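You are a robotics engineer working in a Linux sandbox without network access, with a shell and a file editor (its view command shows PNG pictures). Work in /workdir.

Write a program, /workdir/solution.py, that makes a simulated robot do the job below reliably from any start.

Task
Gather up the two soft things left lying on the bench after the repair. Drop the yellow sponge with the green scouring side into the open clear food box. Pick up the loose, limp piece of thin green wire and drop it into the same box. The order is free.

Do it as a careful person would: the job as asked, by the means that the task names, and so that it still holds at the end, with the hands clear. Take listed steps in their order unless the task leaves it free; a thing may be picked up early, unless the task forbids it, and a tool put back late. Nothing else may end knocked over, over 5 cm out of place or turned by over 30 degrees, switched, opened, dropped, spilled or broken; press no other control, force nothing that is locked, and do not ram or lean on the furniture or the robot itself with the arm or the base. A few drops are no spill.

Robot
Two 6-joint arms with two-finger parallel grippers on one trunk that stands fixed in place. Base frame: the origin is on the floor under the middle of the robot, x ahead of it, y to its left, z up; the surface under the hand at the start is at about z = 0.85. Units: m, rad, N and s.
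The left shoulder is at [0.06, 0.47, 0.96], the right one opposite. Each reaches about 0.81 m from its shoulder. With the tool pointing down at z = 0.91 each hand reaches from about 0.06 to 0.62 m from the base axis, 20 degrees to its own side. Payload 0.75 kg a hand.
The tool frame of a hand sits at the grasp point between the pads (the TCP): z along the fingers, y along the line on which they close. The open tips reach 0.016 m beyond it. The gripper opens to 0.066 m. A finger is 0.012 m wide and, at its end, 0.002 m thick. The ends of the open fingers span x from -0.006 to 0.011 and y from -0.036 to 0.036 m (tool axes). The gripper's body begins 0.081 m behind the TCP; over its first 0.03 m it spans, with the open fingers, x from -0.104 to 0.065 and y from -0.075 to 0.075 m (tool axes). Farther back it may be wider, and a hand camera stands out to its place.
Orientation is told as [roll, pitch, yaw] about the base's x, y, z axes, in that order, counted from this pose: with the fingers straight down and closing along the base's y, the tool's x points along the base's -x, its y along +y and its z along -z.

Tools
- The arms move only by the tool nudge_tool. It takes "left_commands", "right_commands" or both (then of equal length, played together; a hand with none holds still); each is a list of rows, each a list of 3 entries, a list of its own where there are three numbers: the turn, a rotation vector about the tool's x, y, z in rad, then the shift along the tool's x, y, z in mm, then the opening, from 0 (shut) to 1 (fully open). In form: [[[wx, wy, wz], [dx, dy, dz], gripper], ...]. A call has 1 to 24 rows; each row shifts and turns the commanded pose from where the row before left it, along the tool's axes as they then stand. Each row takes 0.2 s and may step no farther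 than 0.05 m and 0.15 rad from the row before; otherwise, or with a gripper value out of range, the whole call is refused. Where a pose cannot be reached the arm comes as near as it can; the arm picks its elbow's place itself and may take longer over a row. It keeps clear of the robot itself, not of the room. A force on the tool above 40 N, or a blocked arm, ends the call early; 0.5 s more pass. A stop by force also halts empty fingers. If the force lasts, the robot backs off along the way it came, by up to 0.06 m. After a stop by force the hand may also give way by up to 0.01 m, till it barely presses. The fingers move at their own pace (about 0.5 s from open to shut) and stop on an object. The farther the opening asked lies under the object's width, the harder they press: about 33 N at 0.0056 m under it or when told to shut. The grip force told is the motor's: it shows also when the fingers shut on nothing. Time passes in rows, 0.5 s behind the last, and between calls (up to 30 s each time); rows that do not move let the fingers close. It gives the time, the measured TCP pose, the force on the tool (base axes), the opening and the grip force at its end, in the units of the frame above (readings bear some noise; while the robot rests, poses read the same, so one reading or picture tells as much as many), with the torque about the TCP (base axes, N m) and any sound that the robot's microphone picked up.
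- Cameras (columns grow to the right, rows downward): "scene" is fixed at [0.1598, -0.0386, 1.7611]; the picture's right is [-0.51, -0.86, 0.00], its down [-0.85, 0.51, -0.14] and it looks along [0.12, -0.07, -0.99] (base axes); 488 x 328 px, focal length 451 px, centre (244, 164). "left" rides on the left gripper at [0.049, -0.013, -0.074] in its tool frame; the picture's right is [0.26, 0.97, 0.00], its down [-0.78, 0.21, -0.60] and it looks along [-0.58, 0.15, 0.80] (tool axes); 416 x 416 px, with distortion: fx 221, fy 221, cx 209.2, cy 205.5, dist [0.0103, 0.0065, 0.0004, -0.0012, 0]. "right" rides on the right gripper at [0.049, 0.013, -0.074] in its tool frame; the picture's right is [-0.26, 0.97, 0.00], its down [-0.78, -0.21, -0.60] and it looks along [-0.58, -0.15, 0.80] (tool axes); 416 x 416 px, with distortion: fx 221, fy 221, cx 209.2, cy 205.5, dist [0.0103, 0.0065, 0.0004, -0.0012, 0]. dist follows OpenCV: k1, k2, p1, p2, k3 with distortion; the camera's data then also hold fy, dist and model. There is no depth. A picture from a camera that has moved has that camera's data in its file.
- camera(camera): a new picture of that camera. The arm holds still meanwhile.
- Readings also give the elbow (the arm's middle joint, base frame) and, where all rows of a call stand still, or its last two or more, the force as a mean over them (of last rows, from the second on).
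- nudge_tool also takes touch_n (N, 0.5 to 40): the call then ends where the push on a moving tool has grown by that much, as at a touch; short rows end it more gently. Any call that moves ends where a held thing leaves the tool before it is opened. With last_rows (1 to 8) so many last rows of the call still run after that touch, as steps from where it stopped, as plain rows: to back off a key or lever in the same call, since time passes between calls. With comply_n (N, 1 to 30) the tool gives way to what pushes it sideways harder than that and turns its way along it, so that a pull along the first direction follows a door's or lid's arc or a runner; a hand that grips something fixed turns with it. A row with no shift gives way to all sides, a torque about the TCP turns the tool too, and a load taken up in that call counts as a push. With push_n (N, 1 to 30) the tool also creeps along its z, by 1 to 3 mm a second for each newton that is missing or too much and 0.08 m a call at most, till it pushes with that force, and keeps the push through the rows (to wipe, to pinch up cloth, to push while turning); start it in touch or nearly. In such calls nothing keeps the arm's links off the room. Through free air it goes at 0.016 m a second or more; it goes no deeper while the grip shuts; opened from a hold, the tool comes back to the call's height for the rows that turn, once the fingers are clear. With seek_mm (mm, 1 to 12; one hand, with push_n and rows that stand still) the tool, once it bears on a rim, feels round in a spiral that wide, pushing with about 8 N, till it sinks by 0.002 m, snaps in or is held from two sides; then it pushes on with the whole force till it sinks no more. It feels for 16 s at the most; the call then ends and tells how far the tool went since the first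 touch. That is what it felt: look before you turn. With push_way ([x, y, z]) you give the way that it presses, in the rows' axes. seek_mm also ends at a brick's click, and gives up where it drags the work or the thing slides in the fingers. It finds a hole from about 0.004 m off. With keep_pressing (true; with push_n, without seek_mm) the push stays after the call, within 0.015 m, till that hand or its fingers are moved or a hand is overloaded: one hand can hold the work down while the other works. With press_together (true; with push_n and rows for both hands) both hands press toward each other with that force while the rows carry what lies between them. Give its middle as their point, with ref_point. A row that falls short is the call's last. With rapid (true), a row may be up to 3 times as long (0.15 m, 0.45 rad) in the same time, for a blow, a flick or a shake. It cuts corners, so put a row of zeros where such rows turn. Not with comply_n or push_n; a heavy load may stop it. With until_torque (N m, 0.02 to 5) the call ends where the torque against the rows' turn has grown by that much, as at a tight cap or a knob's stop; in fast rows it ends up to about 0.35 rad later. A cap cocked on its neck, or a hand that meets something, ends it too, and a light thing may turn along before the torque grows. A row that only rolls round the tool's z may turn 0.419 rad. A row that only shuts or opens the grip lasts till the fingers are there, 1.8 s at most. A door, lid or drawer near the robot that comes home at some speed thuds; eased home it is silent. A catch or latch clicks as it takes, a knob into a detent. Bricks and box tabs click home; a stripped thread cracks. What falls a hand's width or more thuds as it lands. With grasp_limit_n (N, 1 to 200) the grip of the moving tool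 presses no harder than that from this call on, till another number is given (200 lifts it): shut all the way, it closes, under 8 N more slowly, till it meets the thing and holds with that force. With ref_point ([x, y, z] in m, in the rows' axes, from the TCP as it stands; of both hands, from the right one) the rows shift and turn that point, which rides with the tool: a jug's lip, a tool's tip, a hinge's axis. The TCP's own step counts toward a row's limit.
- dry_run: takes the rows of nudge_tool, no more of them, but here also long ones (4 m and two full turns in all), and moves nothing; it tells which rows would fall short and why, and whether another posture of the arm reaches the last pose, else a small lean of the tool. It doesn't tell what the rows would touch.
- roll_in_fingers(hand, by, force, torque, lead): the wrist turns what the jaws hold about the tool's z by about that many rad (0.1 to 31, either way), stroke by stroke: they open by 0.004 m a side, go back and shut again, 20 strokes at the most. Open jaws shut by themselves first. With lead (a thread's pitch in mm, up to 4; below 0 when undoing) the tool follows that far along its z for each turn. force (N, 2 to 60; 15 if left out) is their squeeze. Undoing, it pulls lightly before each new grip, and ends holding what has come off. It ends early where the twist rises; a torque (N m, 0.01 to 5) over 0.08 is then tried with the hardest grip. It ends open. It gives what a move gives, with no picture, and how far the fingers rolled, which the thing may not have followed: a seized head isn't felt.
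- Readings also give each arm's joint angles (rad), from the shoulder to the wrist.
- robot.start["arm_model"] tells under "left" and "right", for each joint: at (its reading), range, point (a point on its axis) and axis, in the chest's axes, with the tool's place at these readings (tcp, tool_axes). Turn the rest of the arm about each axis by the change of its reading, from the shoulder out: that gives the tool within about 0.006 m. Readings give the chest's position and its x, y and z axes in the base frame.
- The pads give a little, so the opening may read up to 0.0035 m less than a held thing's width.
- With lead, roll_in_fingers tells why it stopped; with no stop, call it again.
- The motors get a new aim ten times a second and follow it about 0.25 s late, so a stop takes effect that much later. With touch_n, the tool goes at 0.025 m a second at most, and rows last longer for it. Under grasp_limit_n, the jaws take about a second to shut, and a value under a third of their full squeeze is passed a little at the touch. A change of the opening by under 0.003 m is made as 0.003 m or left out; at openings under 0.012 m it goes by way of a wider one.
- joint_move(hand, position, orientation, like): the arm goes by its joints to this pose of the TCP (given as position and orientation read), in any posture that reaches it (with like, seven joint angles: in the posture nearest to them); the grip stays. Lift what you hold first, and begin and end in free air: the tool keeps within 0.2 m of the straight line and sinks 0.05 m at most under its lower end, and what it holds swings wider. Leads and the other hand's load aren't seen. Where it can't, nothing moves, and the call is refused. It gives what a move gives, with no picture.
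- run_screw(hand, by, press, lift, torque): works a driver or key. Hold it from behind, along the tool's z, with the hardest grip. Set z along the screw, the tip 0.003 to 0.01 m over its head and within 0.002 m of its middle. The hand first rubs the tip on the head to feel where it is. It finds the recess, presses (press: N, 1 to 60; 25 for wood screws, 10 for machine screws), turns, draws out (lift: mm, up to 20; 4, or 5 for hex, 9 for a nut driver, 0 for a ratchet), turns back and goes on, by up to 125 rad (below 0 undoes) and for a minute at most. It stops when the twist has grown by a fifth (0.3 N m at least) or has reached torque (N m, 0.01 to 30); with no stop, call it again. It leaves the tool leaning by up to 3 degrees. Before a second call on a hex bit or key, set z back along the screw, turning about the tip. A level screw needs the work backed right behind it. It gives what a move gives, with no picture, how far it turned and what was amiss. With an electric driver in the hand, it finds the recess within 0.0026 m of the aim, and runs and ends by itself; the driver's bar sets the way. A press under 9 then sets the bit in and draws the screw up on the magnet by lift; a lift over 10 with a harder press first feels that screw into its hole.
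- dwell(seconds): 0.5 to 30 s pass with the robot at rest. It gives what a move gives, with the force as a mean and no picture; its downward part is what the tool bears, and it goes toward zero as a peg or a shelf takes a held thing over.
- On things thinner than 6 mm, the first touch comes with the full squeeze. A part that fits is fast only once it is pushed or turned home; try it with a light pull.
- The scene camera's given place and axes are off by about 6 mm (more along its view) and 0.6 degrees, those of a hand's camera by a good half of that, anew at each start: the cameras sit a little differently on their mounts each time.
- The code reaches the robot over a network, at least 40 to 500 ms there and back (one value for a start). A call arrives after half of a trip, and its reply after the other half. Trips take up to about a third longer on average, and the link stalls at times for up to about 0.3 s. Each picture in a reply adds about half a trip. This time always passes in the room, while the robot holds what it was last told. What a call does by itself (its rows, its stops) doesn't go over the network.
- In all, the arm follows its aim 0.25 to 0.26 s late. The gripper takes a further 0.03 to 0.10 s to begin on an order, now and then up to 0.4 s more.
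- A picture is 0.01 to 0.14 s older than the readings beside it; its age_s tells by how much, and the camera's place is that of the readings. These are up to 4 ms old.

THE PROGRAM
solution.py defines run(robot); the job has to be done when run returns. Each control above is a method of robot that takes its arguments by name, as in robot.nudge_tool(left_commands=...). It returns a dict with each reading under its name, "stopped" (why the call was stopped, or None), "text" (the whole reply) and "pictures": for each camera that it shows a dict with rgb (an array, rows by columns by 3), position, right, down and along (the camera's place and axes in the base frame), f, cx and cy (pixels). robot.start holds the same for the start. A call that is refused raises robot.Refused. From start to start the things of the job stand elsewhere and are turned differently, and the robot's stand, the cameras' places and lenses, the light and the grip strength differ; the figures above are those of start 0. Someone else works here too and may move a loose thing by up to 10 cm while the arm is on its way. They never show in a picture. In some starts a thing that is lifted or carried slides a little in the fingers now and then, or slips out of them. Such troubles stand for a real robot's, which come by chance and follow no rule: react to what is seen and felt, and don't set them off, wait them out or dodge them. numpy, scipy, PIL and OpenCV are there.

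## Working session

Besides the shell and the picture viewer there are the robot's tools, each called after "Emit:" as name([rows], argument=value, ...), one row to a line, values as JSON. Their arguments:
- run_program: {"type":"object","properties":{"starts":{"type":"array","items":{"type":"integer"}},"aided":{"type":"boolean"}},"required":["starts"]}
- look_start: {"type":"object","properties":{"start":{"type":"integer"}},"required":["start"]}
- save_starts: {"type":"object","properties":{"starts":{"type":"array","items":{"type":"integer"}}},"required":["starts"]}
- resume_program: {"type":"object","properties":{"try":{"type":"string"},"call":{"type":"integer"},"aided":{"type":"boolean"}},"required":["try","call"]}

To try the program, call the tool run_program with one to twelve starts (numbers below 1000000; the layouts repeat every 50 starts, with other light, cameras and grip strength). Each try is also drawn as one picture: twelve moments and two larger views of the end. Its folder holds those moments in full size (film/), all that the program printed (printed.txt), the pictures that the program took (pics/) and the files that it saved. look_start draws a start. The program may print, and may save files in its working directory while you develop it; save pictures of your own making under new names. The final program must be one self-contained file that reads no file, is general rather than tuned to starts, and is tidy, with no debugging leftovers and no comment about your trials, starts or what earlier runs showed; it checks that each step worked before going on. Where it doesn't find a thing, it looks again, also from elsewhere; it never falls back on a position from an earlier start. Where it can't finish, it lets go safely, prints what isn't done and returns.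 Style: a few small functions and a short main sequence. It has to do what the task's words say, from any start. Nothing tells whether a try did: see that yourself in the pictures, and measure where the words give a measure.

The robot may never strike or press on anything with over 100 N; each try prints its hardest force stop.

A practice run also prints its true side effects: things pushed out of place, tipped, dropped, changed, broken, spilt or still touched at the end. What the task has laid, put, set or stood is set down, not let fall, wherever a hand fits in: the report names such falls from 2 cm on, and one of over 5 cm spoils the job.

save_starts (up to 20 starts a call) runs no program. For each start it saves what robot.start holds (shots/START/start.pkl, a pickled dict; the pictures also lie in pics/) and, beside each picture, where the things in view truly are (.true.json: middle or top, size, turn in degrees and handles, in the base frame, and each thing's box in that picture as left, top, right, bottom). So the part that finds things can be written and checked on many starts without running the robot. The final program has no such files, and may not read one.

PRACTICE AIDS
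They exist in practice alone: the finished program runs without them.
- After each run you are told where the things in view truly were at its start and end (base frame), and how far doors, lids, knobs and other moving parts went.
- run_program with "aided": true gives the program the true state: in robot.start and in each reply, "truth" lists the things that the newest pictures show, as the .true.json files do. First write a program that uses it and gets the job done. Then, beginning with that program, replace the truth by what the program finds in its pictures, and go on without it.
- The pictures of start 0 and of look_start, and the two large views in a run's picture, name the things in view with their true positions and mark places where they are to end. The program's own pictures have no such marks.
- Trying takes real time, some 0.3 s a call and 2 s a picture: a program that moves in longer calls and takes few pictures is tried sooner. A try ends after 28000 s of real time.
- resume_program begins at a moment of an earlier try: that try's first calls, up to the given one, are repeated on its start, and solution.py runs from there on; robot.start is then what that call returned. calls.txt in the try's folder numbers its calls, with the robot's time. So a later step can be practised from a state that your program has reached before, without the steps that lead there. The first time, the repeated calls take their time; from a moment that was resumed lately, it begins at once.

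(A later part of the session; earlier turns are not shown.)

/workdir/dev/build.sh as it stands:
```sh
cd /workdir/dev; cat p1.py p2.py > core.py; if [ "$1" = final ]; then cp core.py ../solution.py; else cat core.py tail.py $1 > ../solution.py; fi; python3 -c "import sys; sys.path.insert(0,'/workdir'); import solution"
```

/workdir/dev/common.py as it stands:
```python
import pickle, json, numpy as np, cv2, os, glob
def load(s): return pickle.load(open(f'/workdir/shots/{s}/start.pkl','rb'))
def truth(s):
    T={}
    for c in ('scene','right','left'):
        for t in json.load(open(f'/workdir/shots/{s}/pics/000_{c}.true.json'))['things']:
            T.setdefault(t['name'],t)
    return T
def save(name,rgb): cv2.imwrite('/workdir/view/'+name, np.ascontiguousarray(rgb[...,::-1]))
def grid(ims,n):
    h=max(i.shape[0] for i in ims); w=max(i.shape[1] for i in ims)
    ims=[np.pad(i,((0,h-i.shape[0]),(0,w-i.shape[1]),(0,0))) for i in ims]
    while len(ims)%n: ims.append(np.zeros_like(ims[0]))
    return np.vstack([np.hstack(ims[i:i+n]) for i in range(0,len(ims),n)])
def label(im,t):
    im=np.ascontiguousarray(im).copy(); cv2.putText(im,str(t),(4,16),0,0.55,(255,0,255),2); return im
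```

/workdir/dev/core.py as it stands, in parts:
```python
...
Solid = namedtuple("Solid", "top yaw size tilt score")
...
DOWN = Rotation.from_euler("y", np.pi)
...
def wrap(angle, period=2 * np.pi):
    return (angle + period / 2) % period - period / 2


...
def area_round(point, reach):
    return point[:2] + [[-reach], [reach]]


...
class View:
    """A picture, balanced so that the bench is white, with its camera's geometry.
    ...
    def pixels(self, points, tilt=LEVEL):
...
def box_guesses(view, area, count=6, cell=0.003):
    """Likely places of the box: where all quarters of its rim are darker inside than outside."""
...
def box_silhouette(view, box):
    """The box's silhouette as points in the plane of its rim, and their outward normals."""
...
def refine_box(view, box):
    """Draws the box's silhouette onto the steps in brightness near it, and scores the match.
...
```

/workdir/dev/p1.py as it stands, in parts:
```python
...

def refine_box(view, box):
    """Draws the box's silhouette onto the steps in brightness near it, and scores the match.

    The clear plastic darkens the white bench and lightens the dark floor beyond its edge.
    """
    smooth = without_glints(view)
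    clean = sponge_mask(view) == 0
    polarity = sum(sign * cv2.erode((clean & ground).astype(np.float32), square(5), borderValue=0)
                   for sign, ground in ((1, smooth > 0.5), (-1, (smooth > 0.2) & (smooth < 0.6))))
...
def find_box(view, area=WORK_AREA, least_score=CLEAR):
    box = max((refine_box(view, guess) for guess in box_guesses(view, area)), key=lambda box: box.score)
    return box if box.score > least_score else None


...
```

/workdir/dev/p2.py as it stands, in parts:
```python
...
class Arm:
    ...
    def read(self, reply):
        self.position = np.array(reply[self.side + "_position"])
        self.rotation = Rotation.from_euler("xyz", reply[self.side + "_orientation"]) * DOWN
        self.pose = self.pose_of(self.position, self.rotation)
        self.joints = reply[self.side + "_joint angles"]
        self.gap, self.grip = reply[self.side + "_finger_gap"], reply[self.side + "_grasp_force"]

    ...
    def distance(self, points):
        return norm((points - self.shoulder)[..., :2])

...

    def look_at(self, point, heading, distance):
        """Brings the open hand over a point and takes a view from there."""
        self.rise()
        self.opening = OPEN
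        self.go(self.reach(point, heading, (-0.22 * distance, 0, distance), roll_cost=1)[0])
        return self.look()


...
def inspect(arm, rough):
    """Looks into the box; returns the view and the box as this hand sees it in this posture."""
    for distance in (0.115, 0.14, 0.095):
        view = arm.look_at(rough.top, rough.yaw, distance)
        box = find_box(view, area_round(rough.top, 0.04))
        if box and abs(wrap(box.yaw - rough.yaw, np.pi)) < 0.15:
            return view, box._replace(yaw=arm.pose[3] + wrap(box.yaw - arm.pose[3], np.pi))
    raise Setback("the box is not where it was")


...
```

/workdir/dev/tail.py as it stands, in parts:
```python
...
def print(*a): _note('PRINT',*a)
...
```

```bash
cd /workdir/dev; cat > b1.py <<'E'
from common import *
import core as S, sys
def pic(p):
    j=json.load(open(p[:-4]+'.json')); j['rgb']=cv2.imread(p)[...,::-1].copy(); return j
d='/workdir/runs/062_start8030/pics/'; ims=[]
for n in ('009','039','046'):
    P=pic(d+n+'_right.png'); cam=S.Rotation.from_matrix(np.transpose([P['right'],P['down'],P['along']]))
    camrot=S.Rotation.from_matrix(np.transpose([[-0.26,0.97,0],[-0.78,-0.21,-0.60],[-0.58,-0.15,0.80]]))
    R=cam*camrot.inv(); pos=np.array(P['position'])-R.apply([0.049,0.013,-0.074])
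    v=S.View(P,pos); print(n,np.round(pos,3),np.round(np.degrees((R*S.DOWN.inv()).as_euler('xyz'))))
    im=cv2.resize(np.clip((v.rgb-0.55)*400,0,255).astype(np.uint8),None,fx=1.5,fy=1.5)
    B=sorted((S.refine_box(v,g) for g in S.box_guesses(v,S.area_round(np.array([.485,-.004]),.04))),key=lambda b:-b.score)
    for b in B[:3]: print('   ',np.round(b.top*1000),round(np.degrees(b.yaw),1),np.round(np.degrees(b.tilt.as_rotvec()[:2]),1),round(float(b.score),2))
    p,_=S.box_silhouette(v,B[0])
    for q in v.pixels(p,B[0].tilt)[::2]: cv2.circle(im,tuple(int(x) for x in (q+.5)*1.5),1,(255,0,0),-1)
    ims.append(im[:360,130:530].copy())
save('a.png',grid(ims,3))
E
python3 b1.py
```

```text
009 [ 0.452 -0.029  1.   ] [ 11. -14.  11.]
    [463.  -9. 909.] 8.0 [-2.9  2.4] 0.53
    [505.  -5. 917.] 10.8 [-2.4 -4.9] 0.37
    [484. -41. 908.] 95.0 [-2.8  8.6] 0.24
039 [ 0.452 -0.029  0.982] [ 10. -12.  11.]
    [476.   0. 909.] 4.0 [-2.2 -2.1] 0.5
    [466.   2. 910.] 5.4 [-0.5 -3.1] 0.39
    [484.   2. 911.] 1.9 [-0.4  0.1] 0.21
046 [ 0.446 -0.025  1.002] [ 13. -13.   6.]
    [475.   3. 908.] 4.5 [-1.1 -1.7] 0.71
    [488.  -6. 915.] 5.4 [-4.4 -3.7] 0.42
    [478. -38. 914.] 89.2 [-1.6  6.6] 0.25
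```

View /workdir/view/a.png

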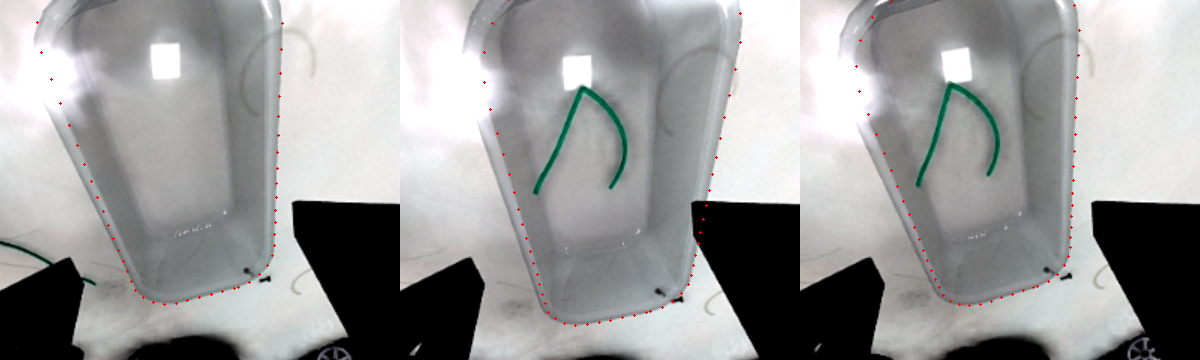

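Emit:
run_program(starts=[8030], aided=true)

```text
start 8030: the program ran to its end; ended at 128 s after 81 calls; force stops 0; side effects: none; picture: runs/066_start8030/film.png
truly, at the start (base frame, m): sponge middle [0.48, -0.333, 0.866]; food box middle [0.485, -0.004, 0.88], turned 11.0 degrees; green wire middle [0.563, -0.118, 0.851]
truly, at the end (base frame, m): sponge middle [0.498, 0.026, 0.895]; food box middle [0.478, 0.026, 0.88], turned 7.0 degrees; green wire middle [0.452, 0.027, 0.856]
truly, parts that move: front left wheel turns from 0 (shut) to 360 (open) degrees: -0 at the start, -0 to -0 on the way, -0 at the end; suspension arm turns from 0 (shut) to 7 (open) degrees: -0 at the start, -0 to -0 on the way, -0 at the end; servo lead turns from 0 (shut) to 50 (open) degrees: -0 at the start, -0 to -0 on the way, -0 at the end; servo lead turns from 0 (shut) to 50 (open) degrees: 0 at the start, 0 to 0 on the way, 0 at the end; suspension arm turns from 0 (shut) to 7 (open) degrees: -0 at the start, -0 to -0 on the way, -0 at the end; steering knuckle turns from 0 (shut) to 16 (open) degrees: 0 at the start, 0 to 0 on the way, 0 at the end; front right wheel turns from 0 (shut) to 360 (open) degrees: 0 at the start, 0 to 0 on the way, 0 at the end; pickup wheel turns from 0 (shut) to 360 (open) degrees: -0 at the start, -0 to -0 on the way, -0 at the end
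```

```bash
cd /workdir/dev; grep -n "inspect\|find_box\|TRUE food" ../runs/066_start8030/notes.txt | cut -c1-120 | head -24; cat > b2.py <<'E'
from common import *
import core as S, sys
rows=[]
for f in sorted(glob.glob('/workdir/runs/*/log.pkl')):
    run=f.split('/')[-2]
    if int(run[:3])<39: continue
    try: log=pickle.load(open(f,'rb'))
    except Exception: continue
    for i,e in enumerate(log):
        if 'inspect' not in e['who']: continue
        o=[o for n,o in e.get('out',[]) if n=='find_box']; t=[t for t in e['truth'] or [] if t['name']=='food box']
        if not o or not o[0] or not t: continue
        b=S.Solid(*o[0]); v=S.View(e['pic'],np.array(e['read'][e['cam']+'_position']))
        px=v.pixels(S.box_silhouette(v,b)[0],b.tilt); bb=t[0].get('box')
        rows.append((run,i,px[:,1].min(),px[:,1].max(),px[:,0].min(),px[:,0].max(),b.score,np.hypot(*(b.top[:2]-t[0]['centre'][:2]))*1000,abs(np.degrees(S.wrap(b.yaw-np.radians(t[0]['yaw']),np.pi)))))
A=np.array([r[2:] for r in rows]); print(len(A)); q=[0,1,5,25,50,75,95,99,100]
for j,n in enumerate('top bottom left right score err yawerr'.split()): print(n,np.round(np.percentile(A[:,j],q),2 if n=='score' else 0))
for lo,hi in((-99,0),(0,10),(10,20),(20,30),(30,45),(45,200)):
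    k=(A[:,0]>=lo)&(A[:,0]<hi); print(lo,hi,k.sum(),'score',np.round(np.percentile(A[k,4],[5,50]),2),'err',np.round(np.percentile(A[k,5],[50,95,100])))
print([(r[0],r[1],round(r[2]),round(float(r[6]),2),round(r[7])) for r in rows if r[7]>13])
E
python3 b2.py
```

```text
2:      TRUE food box (0.485, -0.004, 0.88) 11.0 0
9:     find_box top[500   6 908] yaw10.1 tilt[0. 0.] h60 s0.97
11:6 t14.3 r look_at<inspect [450.3 -29.7 999.3] [ 11 -14  10] Fz -8.2 gap 0.066 0.0  
12:7 PIC 1 right look_at<inspect
13:     find_box top[467  -9 908] yaw8.1 tilt[-3.5  2. ] h60 s0.53
52:      TRUE food box (0.483, 0.0, 0.88) 7.0 0
58:32 t50.6 r look_at<inspect [451.8 -26.5 995. ] [ 11 -13  10] Fz 5.4 gap 0.0656 0.1  
59:33 PIC 8 right look_at<inspect
60:     find_box top[461  -2 909] yaw3.9 tilt[-2.   3.8] h60 s0.55
65:     find_box top[497  10 908] yaw7.3 tilt[0. 0.] h60 s0.98
68:37 t63.0 r look_at<inspect [ 447.6  -26.9 1002.7] [ 13 -13   8] Fz -8.5 gap 0.0656 0.2  
69:38 PIC 10 right look_at<inspect
70:     find_box top[479   3 908] yaw6.6 tilt[-1.1 -1.5] h60 s0.70
116:      TRUE food box (0.481, 0.006, 0.88) 4.0 0
119:      TRUE food box (0.481, 0.007, 0.88) 4.0 0
122:      TRUE food box (0.478, 0.026, 0.88) 7.0 0
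125:68 t105.0 r look_at<inspect [451.8 -24.5 983.7] [ 12 -13   8] Fz -7.7 gap 0.066 0.2  
126:69 PIC 16 right look_at<inspect
128:     find_box None
129:70 t107.3 r look_at<inspect [ 435.4  -23.9 1005.1] [  9 -14   8] Fz -7.9 gap 0.066 0.0  
130:71 PIC 17 right look_at<inspect
131:     find_box None
132:72 t109.5 r look_at<inspect [451.7 -14.8 996.5] [ 12 -17   7] Fz 6.0 gap 0.066 0.1  
133:73 PIC 18 right look_at<inspect
485
top [-55. -31. -14.   9.  22.  36.  53.  59.  71.]
bottom [197. 199. 207. 215. 223. 230. 239. 247. 251.]
left [ 94. 102. 110. 126. 136. 145. 159. 167. 171.]
right [243. 250. 258. 268. 276. 288. 297. 303. 318.]
score [0.48 0.54 0.63 0.79 0.86 0.93 1.   1.   1.  ]
err [ 0.  1.  1.  3.  5.  7. 13. 19. 24.]
yawerr [0. 0. 0. 1. 1. 2. 4. 4. 5.]
-99 0 60 score [0.58 0.78] err [ 8. 15. 22.]
0 10 63 score [0.69 0.82] err [ 5. 11. 15.]
10 20 102 score [0.64 0.88] err [ 5.  9. 21.]
20 30 83 score [0.77 0.9 ] err [ 5. 11. 11.]
30 45 111 score [0.66 0.88] err [ 5. 13. 17.]
45 200 66 score [0.6  0.84] err [ 6. 18. 24.]
[('039_start54', 15, 2, 0.71, 15), ('039_start59', 35, 53, 0.52, 17), ('039_start76', 1, 19, 0.7, 15), ('043_start162', 1, 43, 0.63, 17), ('043_start164', 1, -17, 0.58, 16), ('043_start164', 17, -28, 0.59, 14), ('043_start168', 1, 52, 0.81, 14), ('043_start168', 12, 51, 0.82, 13), ('044_start178', 8, 67, 0.55, 18), ('044_start178', 10, 51, 0.59, 24), ('044_start178', 12, 67, 0.58, 14), ('044_start178', 22, 71, 0.68, 14), ('044_start217', 29, 10, 0.53, 21), ('045_start211', 11, 36, 0.82, 15), ('045_start211', 18, 30, 0.73, 14), ('045_start228', 11, 61, 0.75, 22), ('045_start228', 18, 49, 0.65, 21), ('048_start305', 20, 4, 0.76, 14), ('048_start305', 27, -4, 0.59, 14), ('051_start320', 8, 38, 0.62, 16), ('051_start320', 15, 32, 0.61, 17), ('051_start320',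 22, 39, 0.64, 15), ('066_start8030', 1, -43, 0.53, 19), ('066_start8030', 8, -55, 0.55, 22)]
```

```bash
cd /workdir/dev; sed -n 104,124p ../runs/066_start8030/notes.txt | cut -c1-130; cp p1.py p1_062.py; cp p2.py p2_062.py; python3 - <<'E'
s=open('p2.py').read()
def rep(old,new):
    global s
    assert s.count(old)==1,old; s=s.replace(old,new)
rep('''    def look_at(self, point, heading, distance):
        """Brings the open hand over a point and takes a view from there."""''','''    def look_at(self, point, heading, distance, lead=0.22):
        """Takes a view with the open hand over a point, which lies ahead by `lead` times the distance."""''')
rep('(-0.22 * distance, 0, distance)','(-lead * distance, 0, distance)')
rep('''    for distance in (0.115, 0.14, 0.095):
        view = arm.look_at(rough.top, rough.yaw, distance)
        box = find_box(view, area_round(rough.top, 0.04))
        if box and abs(wrap(box.yaw - rough.yaw, np.pi)) < 0.15:
''','''    for distance, lead in ((0.115, 0.32), (0.115, 0.55), (0.14, 0.35), (0.095, 0.3)):
        view = arm.look_at(rough.top, rough.yaw, distance, lead)
        box = find_box(view, area_round(rough.top, 0.04))
        if box and shows_whole(view, box) and abs(wrap(box.yaw - rough.yaw, np.pi)) < 0.15:
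''')
open('p2.py','w').write(s)
s=open('p1.py').read()
rep('''def refine_box(view, box):''','''def shows_whole(view, box, margin=5):
    pixels = view.pixels(box_silhouette(view, box)[0], box.tilt)
    return np.all((pixels > margin) & (pixels < np.array(view.grey.shape[::-1]) - margin))


def refine_box(view, box):''')
open('p1.py','w').write(s)
E
sh build.sh
```

```text
      TRUE sponge (0.482, 0.012, 0.979) 1.012
     refine_box top[496  10 909] yaw7.0 tilt[0. 0.] h60 s0.51
59 t93.5 r close_in<drop_in [477.5   3.6 973.5] [  6 -30  11] Fz 6.5 gap 0.0412 6.1  
      TRUE sponge (0.485, 0.017, 0.963) 0.996
60 t94.5 r close_in<drop_in [475.6   1.4 964.9] [  6 -29  11] Fz 6.0 gap 0.0412 6.0  
      TRUE sponge (0.483, 0.014, 0.954) 0.987
61 t95.5 r close_in<drop_in [4.750e+02 9.000e-01 9.599e+02] [  6 -29  11] Fz 5.7 gap 0.0412 5.5  
      TRUE sponge (0.482, 0.014, 0.949) 0.982
62 t96.7 r close_in<drop_in [4.762e+02 7.000e-01 9.451e+02] [  6 -30  11] Fz 7.0 gap 0.0412 6.0  
      TRUE sponge (0.483, 0.014, 0.935) 0.967
63 t97.7 r close_in<drop_in [4.754e+02 4.000e-01 9.342e+02] [  6 -30  11] Fz 5.2 gap 0.0412 6.3  
      TRUE sponge (0.482, 0.014, 0.924) 0.957
      TRUE food box (0.481, 0.006, 0.88) 4.0 0
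64 t99.3 r set_opening<drop_in [ 4.752e+02 -1.000e-01  9.326e+02] [  6 -29  11] Fz 5.4 gap 0.066 0.0  
      TRUE sponge (0.484, 0.012, 0.907) 0.957
      TRUE food box (0.481, 0.007, 0.88) 4.0 0
65 t100.5 r set_opening<is_loaded [ 4.751e+02 -2.000e-01  9.322e+02] [  6 -29  11] Fz 0.5 gap 0.042 0.0  
      TRUE sponge (0.498, 0.026, 0.895) 0.935
      TRUE food box (0.478, 0.026, 0.88) 7.0 0
66 t102.7 r rise<empty_hand [473.9   1.4 975. ] [ 16 -20  10] Fz -8.4 gap 0.042 0.0  
67 t103.7 r set_opening<is_loaded [474.1   1.8 977. ] [ 16 -20  10] Fz -8.5 gap 0.042 0.1  
```

Emit:
run_program(starts=[8030,130,164,178,228,216], aided=true)

```text
start 8030: the program ran to its end; ended at 159 s after 106 calls; force stops 0; side effects: none; picture: runs/067_start8030/film.png
truly, at the start (base frame, m): sponge middle [0.48, -0.333, 0.866]; food box middle [0.485, -0.004, 0.88], turned 11.0 degrees; green wire middle [0.563, -0.118, 0.851]
truly, at the end (base frame, m): sponge middle [0.495, -0.003, 0.872]; food box middle [0.485, -0.004, 0.88], turned 11.0 degrees
truly, parts that move: front left wheel turns from 0 (shut) to 360 (open) degrees: -0 at the start, -0 to -0 on the way, -0 at the end; suspension arm turns from 0 (shut) to 7 (open) degrees: -0 at the start, -0 to -0 on the way, -0 at the end; servo lead turns from 0 (shut) to 50 (open) degrees: -0 at the start, -0 to -0 on the way, -0 at the end; servo lead turns from 0 (shut) to 50 (open) degrees: 0 at the start, 0 to 0 on the way, 0 at the end; suspension arm turns from 0 (shut) to 7 (open) degrees: -0 at the start, -0 to -0 on the way, -0 at the end; steering knuckle turns from 0 (shut) to 16 (open) degrees: 0 at the start, 0 to 0 on the way, 0 at the end; front right wheel turns from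 0 (shut) to 360 (open) degrees: 0 at the start, 0 to 0 on the way, 0 at the end; pickup wheel turns from 0 (shut) to 360 (open) degrees: -0 at the start, -0 to -0 on the way, -0 at the end

start 130: the program ran to its end; ended at 99 s after 74 calls; force stops 0; side effects: none; picture: runs/067_start130/film.png
truly, at the start (base frame, m): sponge middle [0.48, -0.333, 0.866]; food box middle [0.485, -0.004, 0.88], turned 11.0 degrees; green wire middle [0.563, -0.118, 0.851]
truly, at the end (base frame, m): sponge middle [0.494, -0.002, 0.874]; food box middle [0.485, -0.004, 0.88], turned 11.0 degrees
truly, parts that move: front left wheel turns from 0 (shut) to 360 (open) degrees: -0 at the start, -0 to -0 on the way, -0 at the end; suspension arm turns from 0 (shut) to 7 (open) degrees: -0 at the start, -0 to -0 on the way, -0 at the end; servo lead turns from 0 (shut) to 50 (open) degrees: -0 at the start, -0 to -0 on the way, -0 at the end; servo lead turns from 0 (shut) to 50 (open) degrees: 0 at the start, 0 to 0 on the way, 0 at the end; suspension arm turns from 0 (shut) to 7 (open) degrees: -0 at the start, -0 to -0 on the way, -0 at the end; steering knuckle turns from 0 (shut) to 16 (open) degrees: 0 at the start, 0 to 0 on the way, 0 at the end; front right wheel turns from 0 (shut) to 360 (open) degrees: 0 at the start, 0 to 0 on the way, 0 at the end; motor fan turns from 0 (shut) to 360 (open) degrees: -0 at the start, -0 to -0 on the way, -0 at the end

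start 164: the program ran to its end; ended at 105 s after 84 calls; force stops 0; side effects: none; picture: runs/067_start164/film.png
truly, at the start (base frame, m): sponge middle [0.321, -0.31, 0.866]; food box middle [0.379, -0.036, 0.88], turned -148.0 degrees; green wire middle [0.513, -0.168, 0.851]
truly, at the end (base frame, m): sponge middle [0.378, -0.039, 0.872]; food box middle [0.379, -0.036, 0.88], turned -148.0 degrees; throttle slider middle [0.587, -0.542, 0.892], slid to -0.0 (shut 0.0, open 0.04); transmitter power switch middle [0.595, -0.588, 0.892], slid to 0.0 (shut 0.0, open 0.012); steering wheel middle [0.607, -0.65, 0.894], turned to 45.0 degrees (shut 0.0, open 90.0)
truly, parts that move: throttle slider slides from 0 (shut) to 40 (open) mm: -0 at the start, -0 to -0 on the way, -0 at the end; transmitter power switch slides from 0 (shut) to 12 (open) mm: 0 at the start, 0 to 0 on the way, 0 at the end; steering wheel turns from 0 (shut) to 90 (open) degrees: 45 at the start, 45 to 45 on the way, 45 at the end; front left wheel turns from 0 (shut) to 360 (open) degrees: -0 at the start, -0 to -0 on the way, -0 at the end; suspension arm turns from 0 (shut) to 7 (open) degrees: -0 at the start, -0 to -0 on the way, -0 at the end; servo lead turns from 0 (shut) to 50 (open) degrees: -0 at the start, -0 to -0 on the way, -0 at the end; servo lead turns from 0 (shut) to 50 (open) degrees: 0 at the start, 0 to 0 on the way, 0 at the end; steering knuckle turns from 0 (shut) to 16 (open) degrees: 0 at the start, 0 to 0 on the way, 0 at the end

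start 178: the program ran to its end; ended at 107 s after 72 calls; force stops 0; side effects: none; picture: runs/067_start178/film.png
truly, at the start (base frame, m): sponge middle [0.322, -0.274, 0.866]; food box middle [0.313, 0.02, 0.88], turned 109.0 degrees; green wire middle [0.463, -0.218, 0.851]; front left wheel middle [0.637, -0.152, 0.88], turned to -0.0 degrees (shut 0.0, open 360.0); suspension arm middle [0.664, -0.128, 0.874], turned to -0.0 degrees (shut 0.0, open 7.0)
truly, at the end (base frame, m): sponge middle [0.312, 0.024, 0.872]; food box middle [0.313, 0.02, 0.88], turned 109.0 degrees; throttle slider middle [0.537, -0.592, 0.892], slid to -0.0 (shut 0.0, open 0.04); transmitter power switch middle [0.545, -0.638, 0.892], slid to 0.0 (shut 0.0, open 0.012); steering wheel middle [0.557, -0.7, 0.894], turned to 45.0 degrees (shut 0.0, open 90.0); spare shock absorber middle [0.554, 0.638, 0.856], turned -78.0 degrees; radio transmitter middle [0.596, -0.65, 0.893], turned -90.0 degrees; spare wheel middle [0.595, 0.7, 0.863], turned 30.0 degrees
truly, parts that move: front left wheel turns from 0 (shut) to 360 (open) degrees: -0 at the start, -0 to -0 on the way, -0 at the end; suspension arm turns from 0 (shut) to 7 (open) degrees: -0 at the start, -0 to -0 on the way, -0 at the end; steering knuckle turns from 0 (shut) to 16 (open) degrees: 0 at the start, 0 to 0 on the way, 0 at the end; pickup wheel turns from 0 (shut) to 360 (open) degrees: -0 at the start, -0 to -0 on the way, -0 at the end; servo lead turns from 0 (shut) to 50 (open) degrees: -0 at the start, -0 to -0 on the way, -0 at the end; servo lead turns from 0 (shut) to 50 (open) degrees: 0 at the start, 0 to 0 on the way, 0 at the end; front right wheel turns from 0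 (shut) to 360 (open) degrees: 0 at the start, 0 to 0 on the way, 0 at the end; pickup wheel turns from 0 (shut) to 360 (open) degrees: -0 at the start, -0 to -0 on the way, -0 at the end

start 228: the program ran to its end; ended at 91 s after 74 calls; force stops 0; side effects: none; picture: runs/067_start228/film.png
truly, at the start (base frame, m): sponge middle [0.322, -0.274, 0.866]; food box middle [0.313, 0.02, 0.88], turned 109.0 degrees; green wire middle [0.463, -0.218, 0.851]; front left wheel middle [0.637, -0.152, 0.88], turned to -0.0 degrees (shut 0.0, open 360.0)
truly, at the end (base frame, m): sponge middle [0.311, 0.021, 0.872]; food box middle [0.313, 0.02, 0.88], turned 109.0 degrees; throttle slider middle [0.537, -0.592, 0.892], slid to -0.0 (shut 0.0, open 0.04); transmitter power switch middle [0.545, -0.638, 0.892], slid to 0.0 (shut 0.0, open 0.012); steering wheel middle [0.557, -0.7, 0.894], turned to 45.0 degrees (shut 0.0, open 90.0); spare shock absorber middle [0.554, 0.638, 0.856], turned -78.0 degrees; radio transmitter middle [0.596, -0.65, 0.893], turned -90.0 degrees; spare wheel middle [0.595, 0.7, 0.863], turned 30.0 degrees
truly, parts that move: front left wheel turns from 0 (shut) to 360 (open) degrees: -0 at the start, -0 to -0 on the way, -0 at the end; transmitter power switch slides from 0 (shut) to 12 (open) mm: 0 at the start, 0 to 0 on the way, 0 at the end; steering wheel turns from 0 (shut) to 90 (open) degrees: 45 at the start, 45 to 45 on the way, 45 at the end; suspension arm turns from 0 (shut) to 7 (open) degrees: -0 at the start, -0 to -0 on the way, -0 at the end; suspension arm turns from 0 (shut) to 7 (open) degrees: -0 at the start, -0 to -0 on the way, -0 at the end; pickup wheel turns from 0 (shut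) to 360 (open) degrees: -0 at the start, -0 to -0 on the way, -0 at the end; servo lead turns from 0 (shut) to 50 (open) degrees: -0 at the start, -0 to -0 on the way, -0 at the end; servo lead turns from 0 (shut) to 50 (open) degrees: 0 at the start, 0 to 0 on the way, 0 at the end

start 216: the program ran to its end; ended at 114 s after 72 calls; force stops 0; side effects: none; picture: runs/067_start216/film.png
truly, at the start (base frame, m): sponge middle [0.562, -0.335, 0.866]; food box middle [0.518, 0.024, 0.88], turned -172.0 degrees; green wire middle [0.563, -0.218, 0.851]
truly, at the end (base frame, m): sponge middle [0.528, 0.026, 0.872]; food box middle [0.518, 0.024, 0.88], turned -172.0 degrees
truly, parts that move: front left wheel turns from 0 (shut) to 360 (open) degrees: -0 at the start, -0 to -0 on the way, -0 at the end; suspension arm turns from 0 (shut) to 7 (open) degrees: -0 at the start, -0 to -0 on the way, -0 at the end; suspension arm turns from 0 (shut) to 7 (open) degrees: -0 at the start, -0 to -0 on the way, -0 at the end; pickup wheel turns from 0 (shut) to 360 (open) degrees: -0 at the start, -0 to -0 on the way, -0 at the end; steering knuckle turns from 0 (shut) to 16 (open) degrees: 0 at the start, 0 to 0 on the way, 0 at the end; front right wheel turns from 0 (shut) to 360 (open) degrees: 0 at the start, 0 to 0 on the way, 0 at the end; servo lead turns from 0 (shut) to 50 (open) degrees: -0 at the start, -0 to -0 on the way, 0 at the end; motor fan turns from 0 (shut) to 360 (open) degrees: -0 at the start, -0 to -0 on the way, -0 at the end
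```

```bash
cd /workdir/dev; python3 summ.py 067; python3 lat.py 67 | tail -6; grep -h "find_box\|PIC.*inspect" ../runs/067_start8030/notes.txt | grep -v PIC | cut -c1-70 | tr '\n' ';' | sed 's/ \+/ /g'; sed -i 's/if int(run\[:3\])<39/if int(run[:3])<int(sys.argv[1])/' b2.py; python3 b2.py 67 2>/dev/null | head -8
```

```text
067_start130 t=98.3 g[18, 10, 17] s[9, 0, 24] | g Win e g Sin
067_start164 t=105.2 g[9, -8, 5] s[2, 2, 22] | g Win e g Sin
067_start178 t=106.9 g[-11, 10, 5] s[4, 0, 22] | g Win e g Sin
067_start216 t=113.5 g[0, -3, 5] s[-10, -1, 22] | g Win e g Sin
067_start228 t=91.1 g[-9, 4, 5] s[2, 2, 22] | g Win e g Sin
067_start8030 t=158.8 g[-6, 8, 5] s[10, -1, 22] | [35.9] the fingers missed the wire back g Win e g Sin
067_start164 r [ 2. -3. 31.] err [-1. -0.] sp-tcp [-2.  2.] truebox-seen [2. 1.] [-1.8 -1.5]
067_start228 r [ -4.  -5. 111.] err [-2. -0.] sp-tcp [-12.  -3.] truebox-seen [-9. -2.] [-0.9  1.4]
067_start178 r [ -4.  -6. 111.] err [-1.  1.] sp-tcp [-9. -3.] truebox-seen [-8. -4.] [-1.1  1.8]
067_start130 r [ 10. -25.  13.] err [4. 4.] sp-tcp [ 8. 11.] truebox-seen [1. 5.] [-3.4 -5.7]
067_start8030 r [  8. -26.  14.] err [3. 3.] sp-tcp [ 8. 10.] truebox-seen [2. 6.] [-3.8 -5.1]
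067_start216 r [  9. -42.  12.] err [1. 7.] sp-tcp [4. 7.] truebox-seen [-2. -2.] [-3.  -2.9]
 find_box top[500 6 908] yaw10.1 tilt[0. 0.] h60 s0.97; find_box top[482 -11 916] yaw10.7 tilt[-4.2 -4.4] h60 s0.85; find_box top[485 -9 915] yaw10.9 tilt[-3.1 -5.6] h60 s0.90; find_box top[500 6 908] yaw10.1 tilt[0. 0.] h60 s0.96; find_box top[481 -11 915] yaw10.8 tilt[-4.2 -4.2] h60 s0.87; find_box top[484 -10 916] yaw10.8 tilt[-3.8 -5.1] h60 s0.92; find_box top[482 -12 916] yaw10.6 tilt[-4.4 -4.6] h60 s0.83; find_box top[485 -11 916] yaw11.0 tilt[-4.3 -5.2] h60 s0.77; find_box top[500 6 908] yaw10.0 tilt[0. 0.] h60 s0.98; find_box top[477 -5 907] yaw9.1 tilt[-2.2 -0.5] h60 s0.59; find_box top[484 -10 916] yaw11.0 tilt[-3.8 -5.1] h60 s0.90; find_box top[482 -12 916] yaw10.6 tilt[-4.6 -4.6] h60 s0.80; find_box top[485 -11 916] yaw10.8 tilt[-4. -5.3] h60 s0.86; find_box top[500 4 909] yaw9.4 tilt[0. 0.] h60 s0.78;34
top [-1. -1.  1. 23. 51. 60. 75. 80. 82.]
bottom [213. 213. 214. 225. 234. 244. 253. 256. 256.]
left [116. 118. 121. 132. 137. 147. 162. 167. 169.]
right [267. 267. 267. 273. 277. 283. 291. 297. 299.]
score [0.59 0.61 0.68 0.8  0.85 0.9  0.96 0.98 0.98]
err [ 0.  0.  1.  2.  6.  9. 13. 19. 20.]
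yawerr [0. 0. 0. 0. 1. 2. 2. 2. 2.]
```

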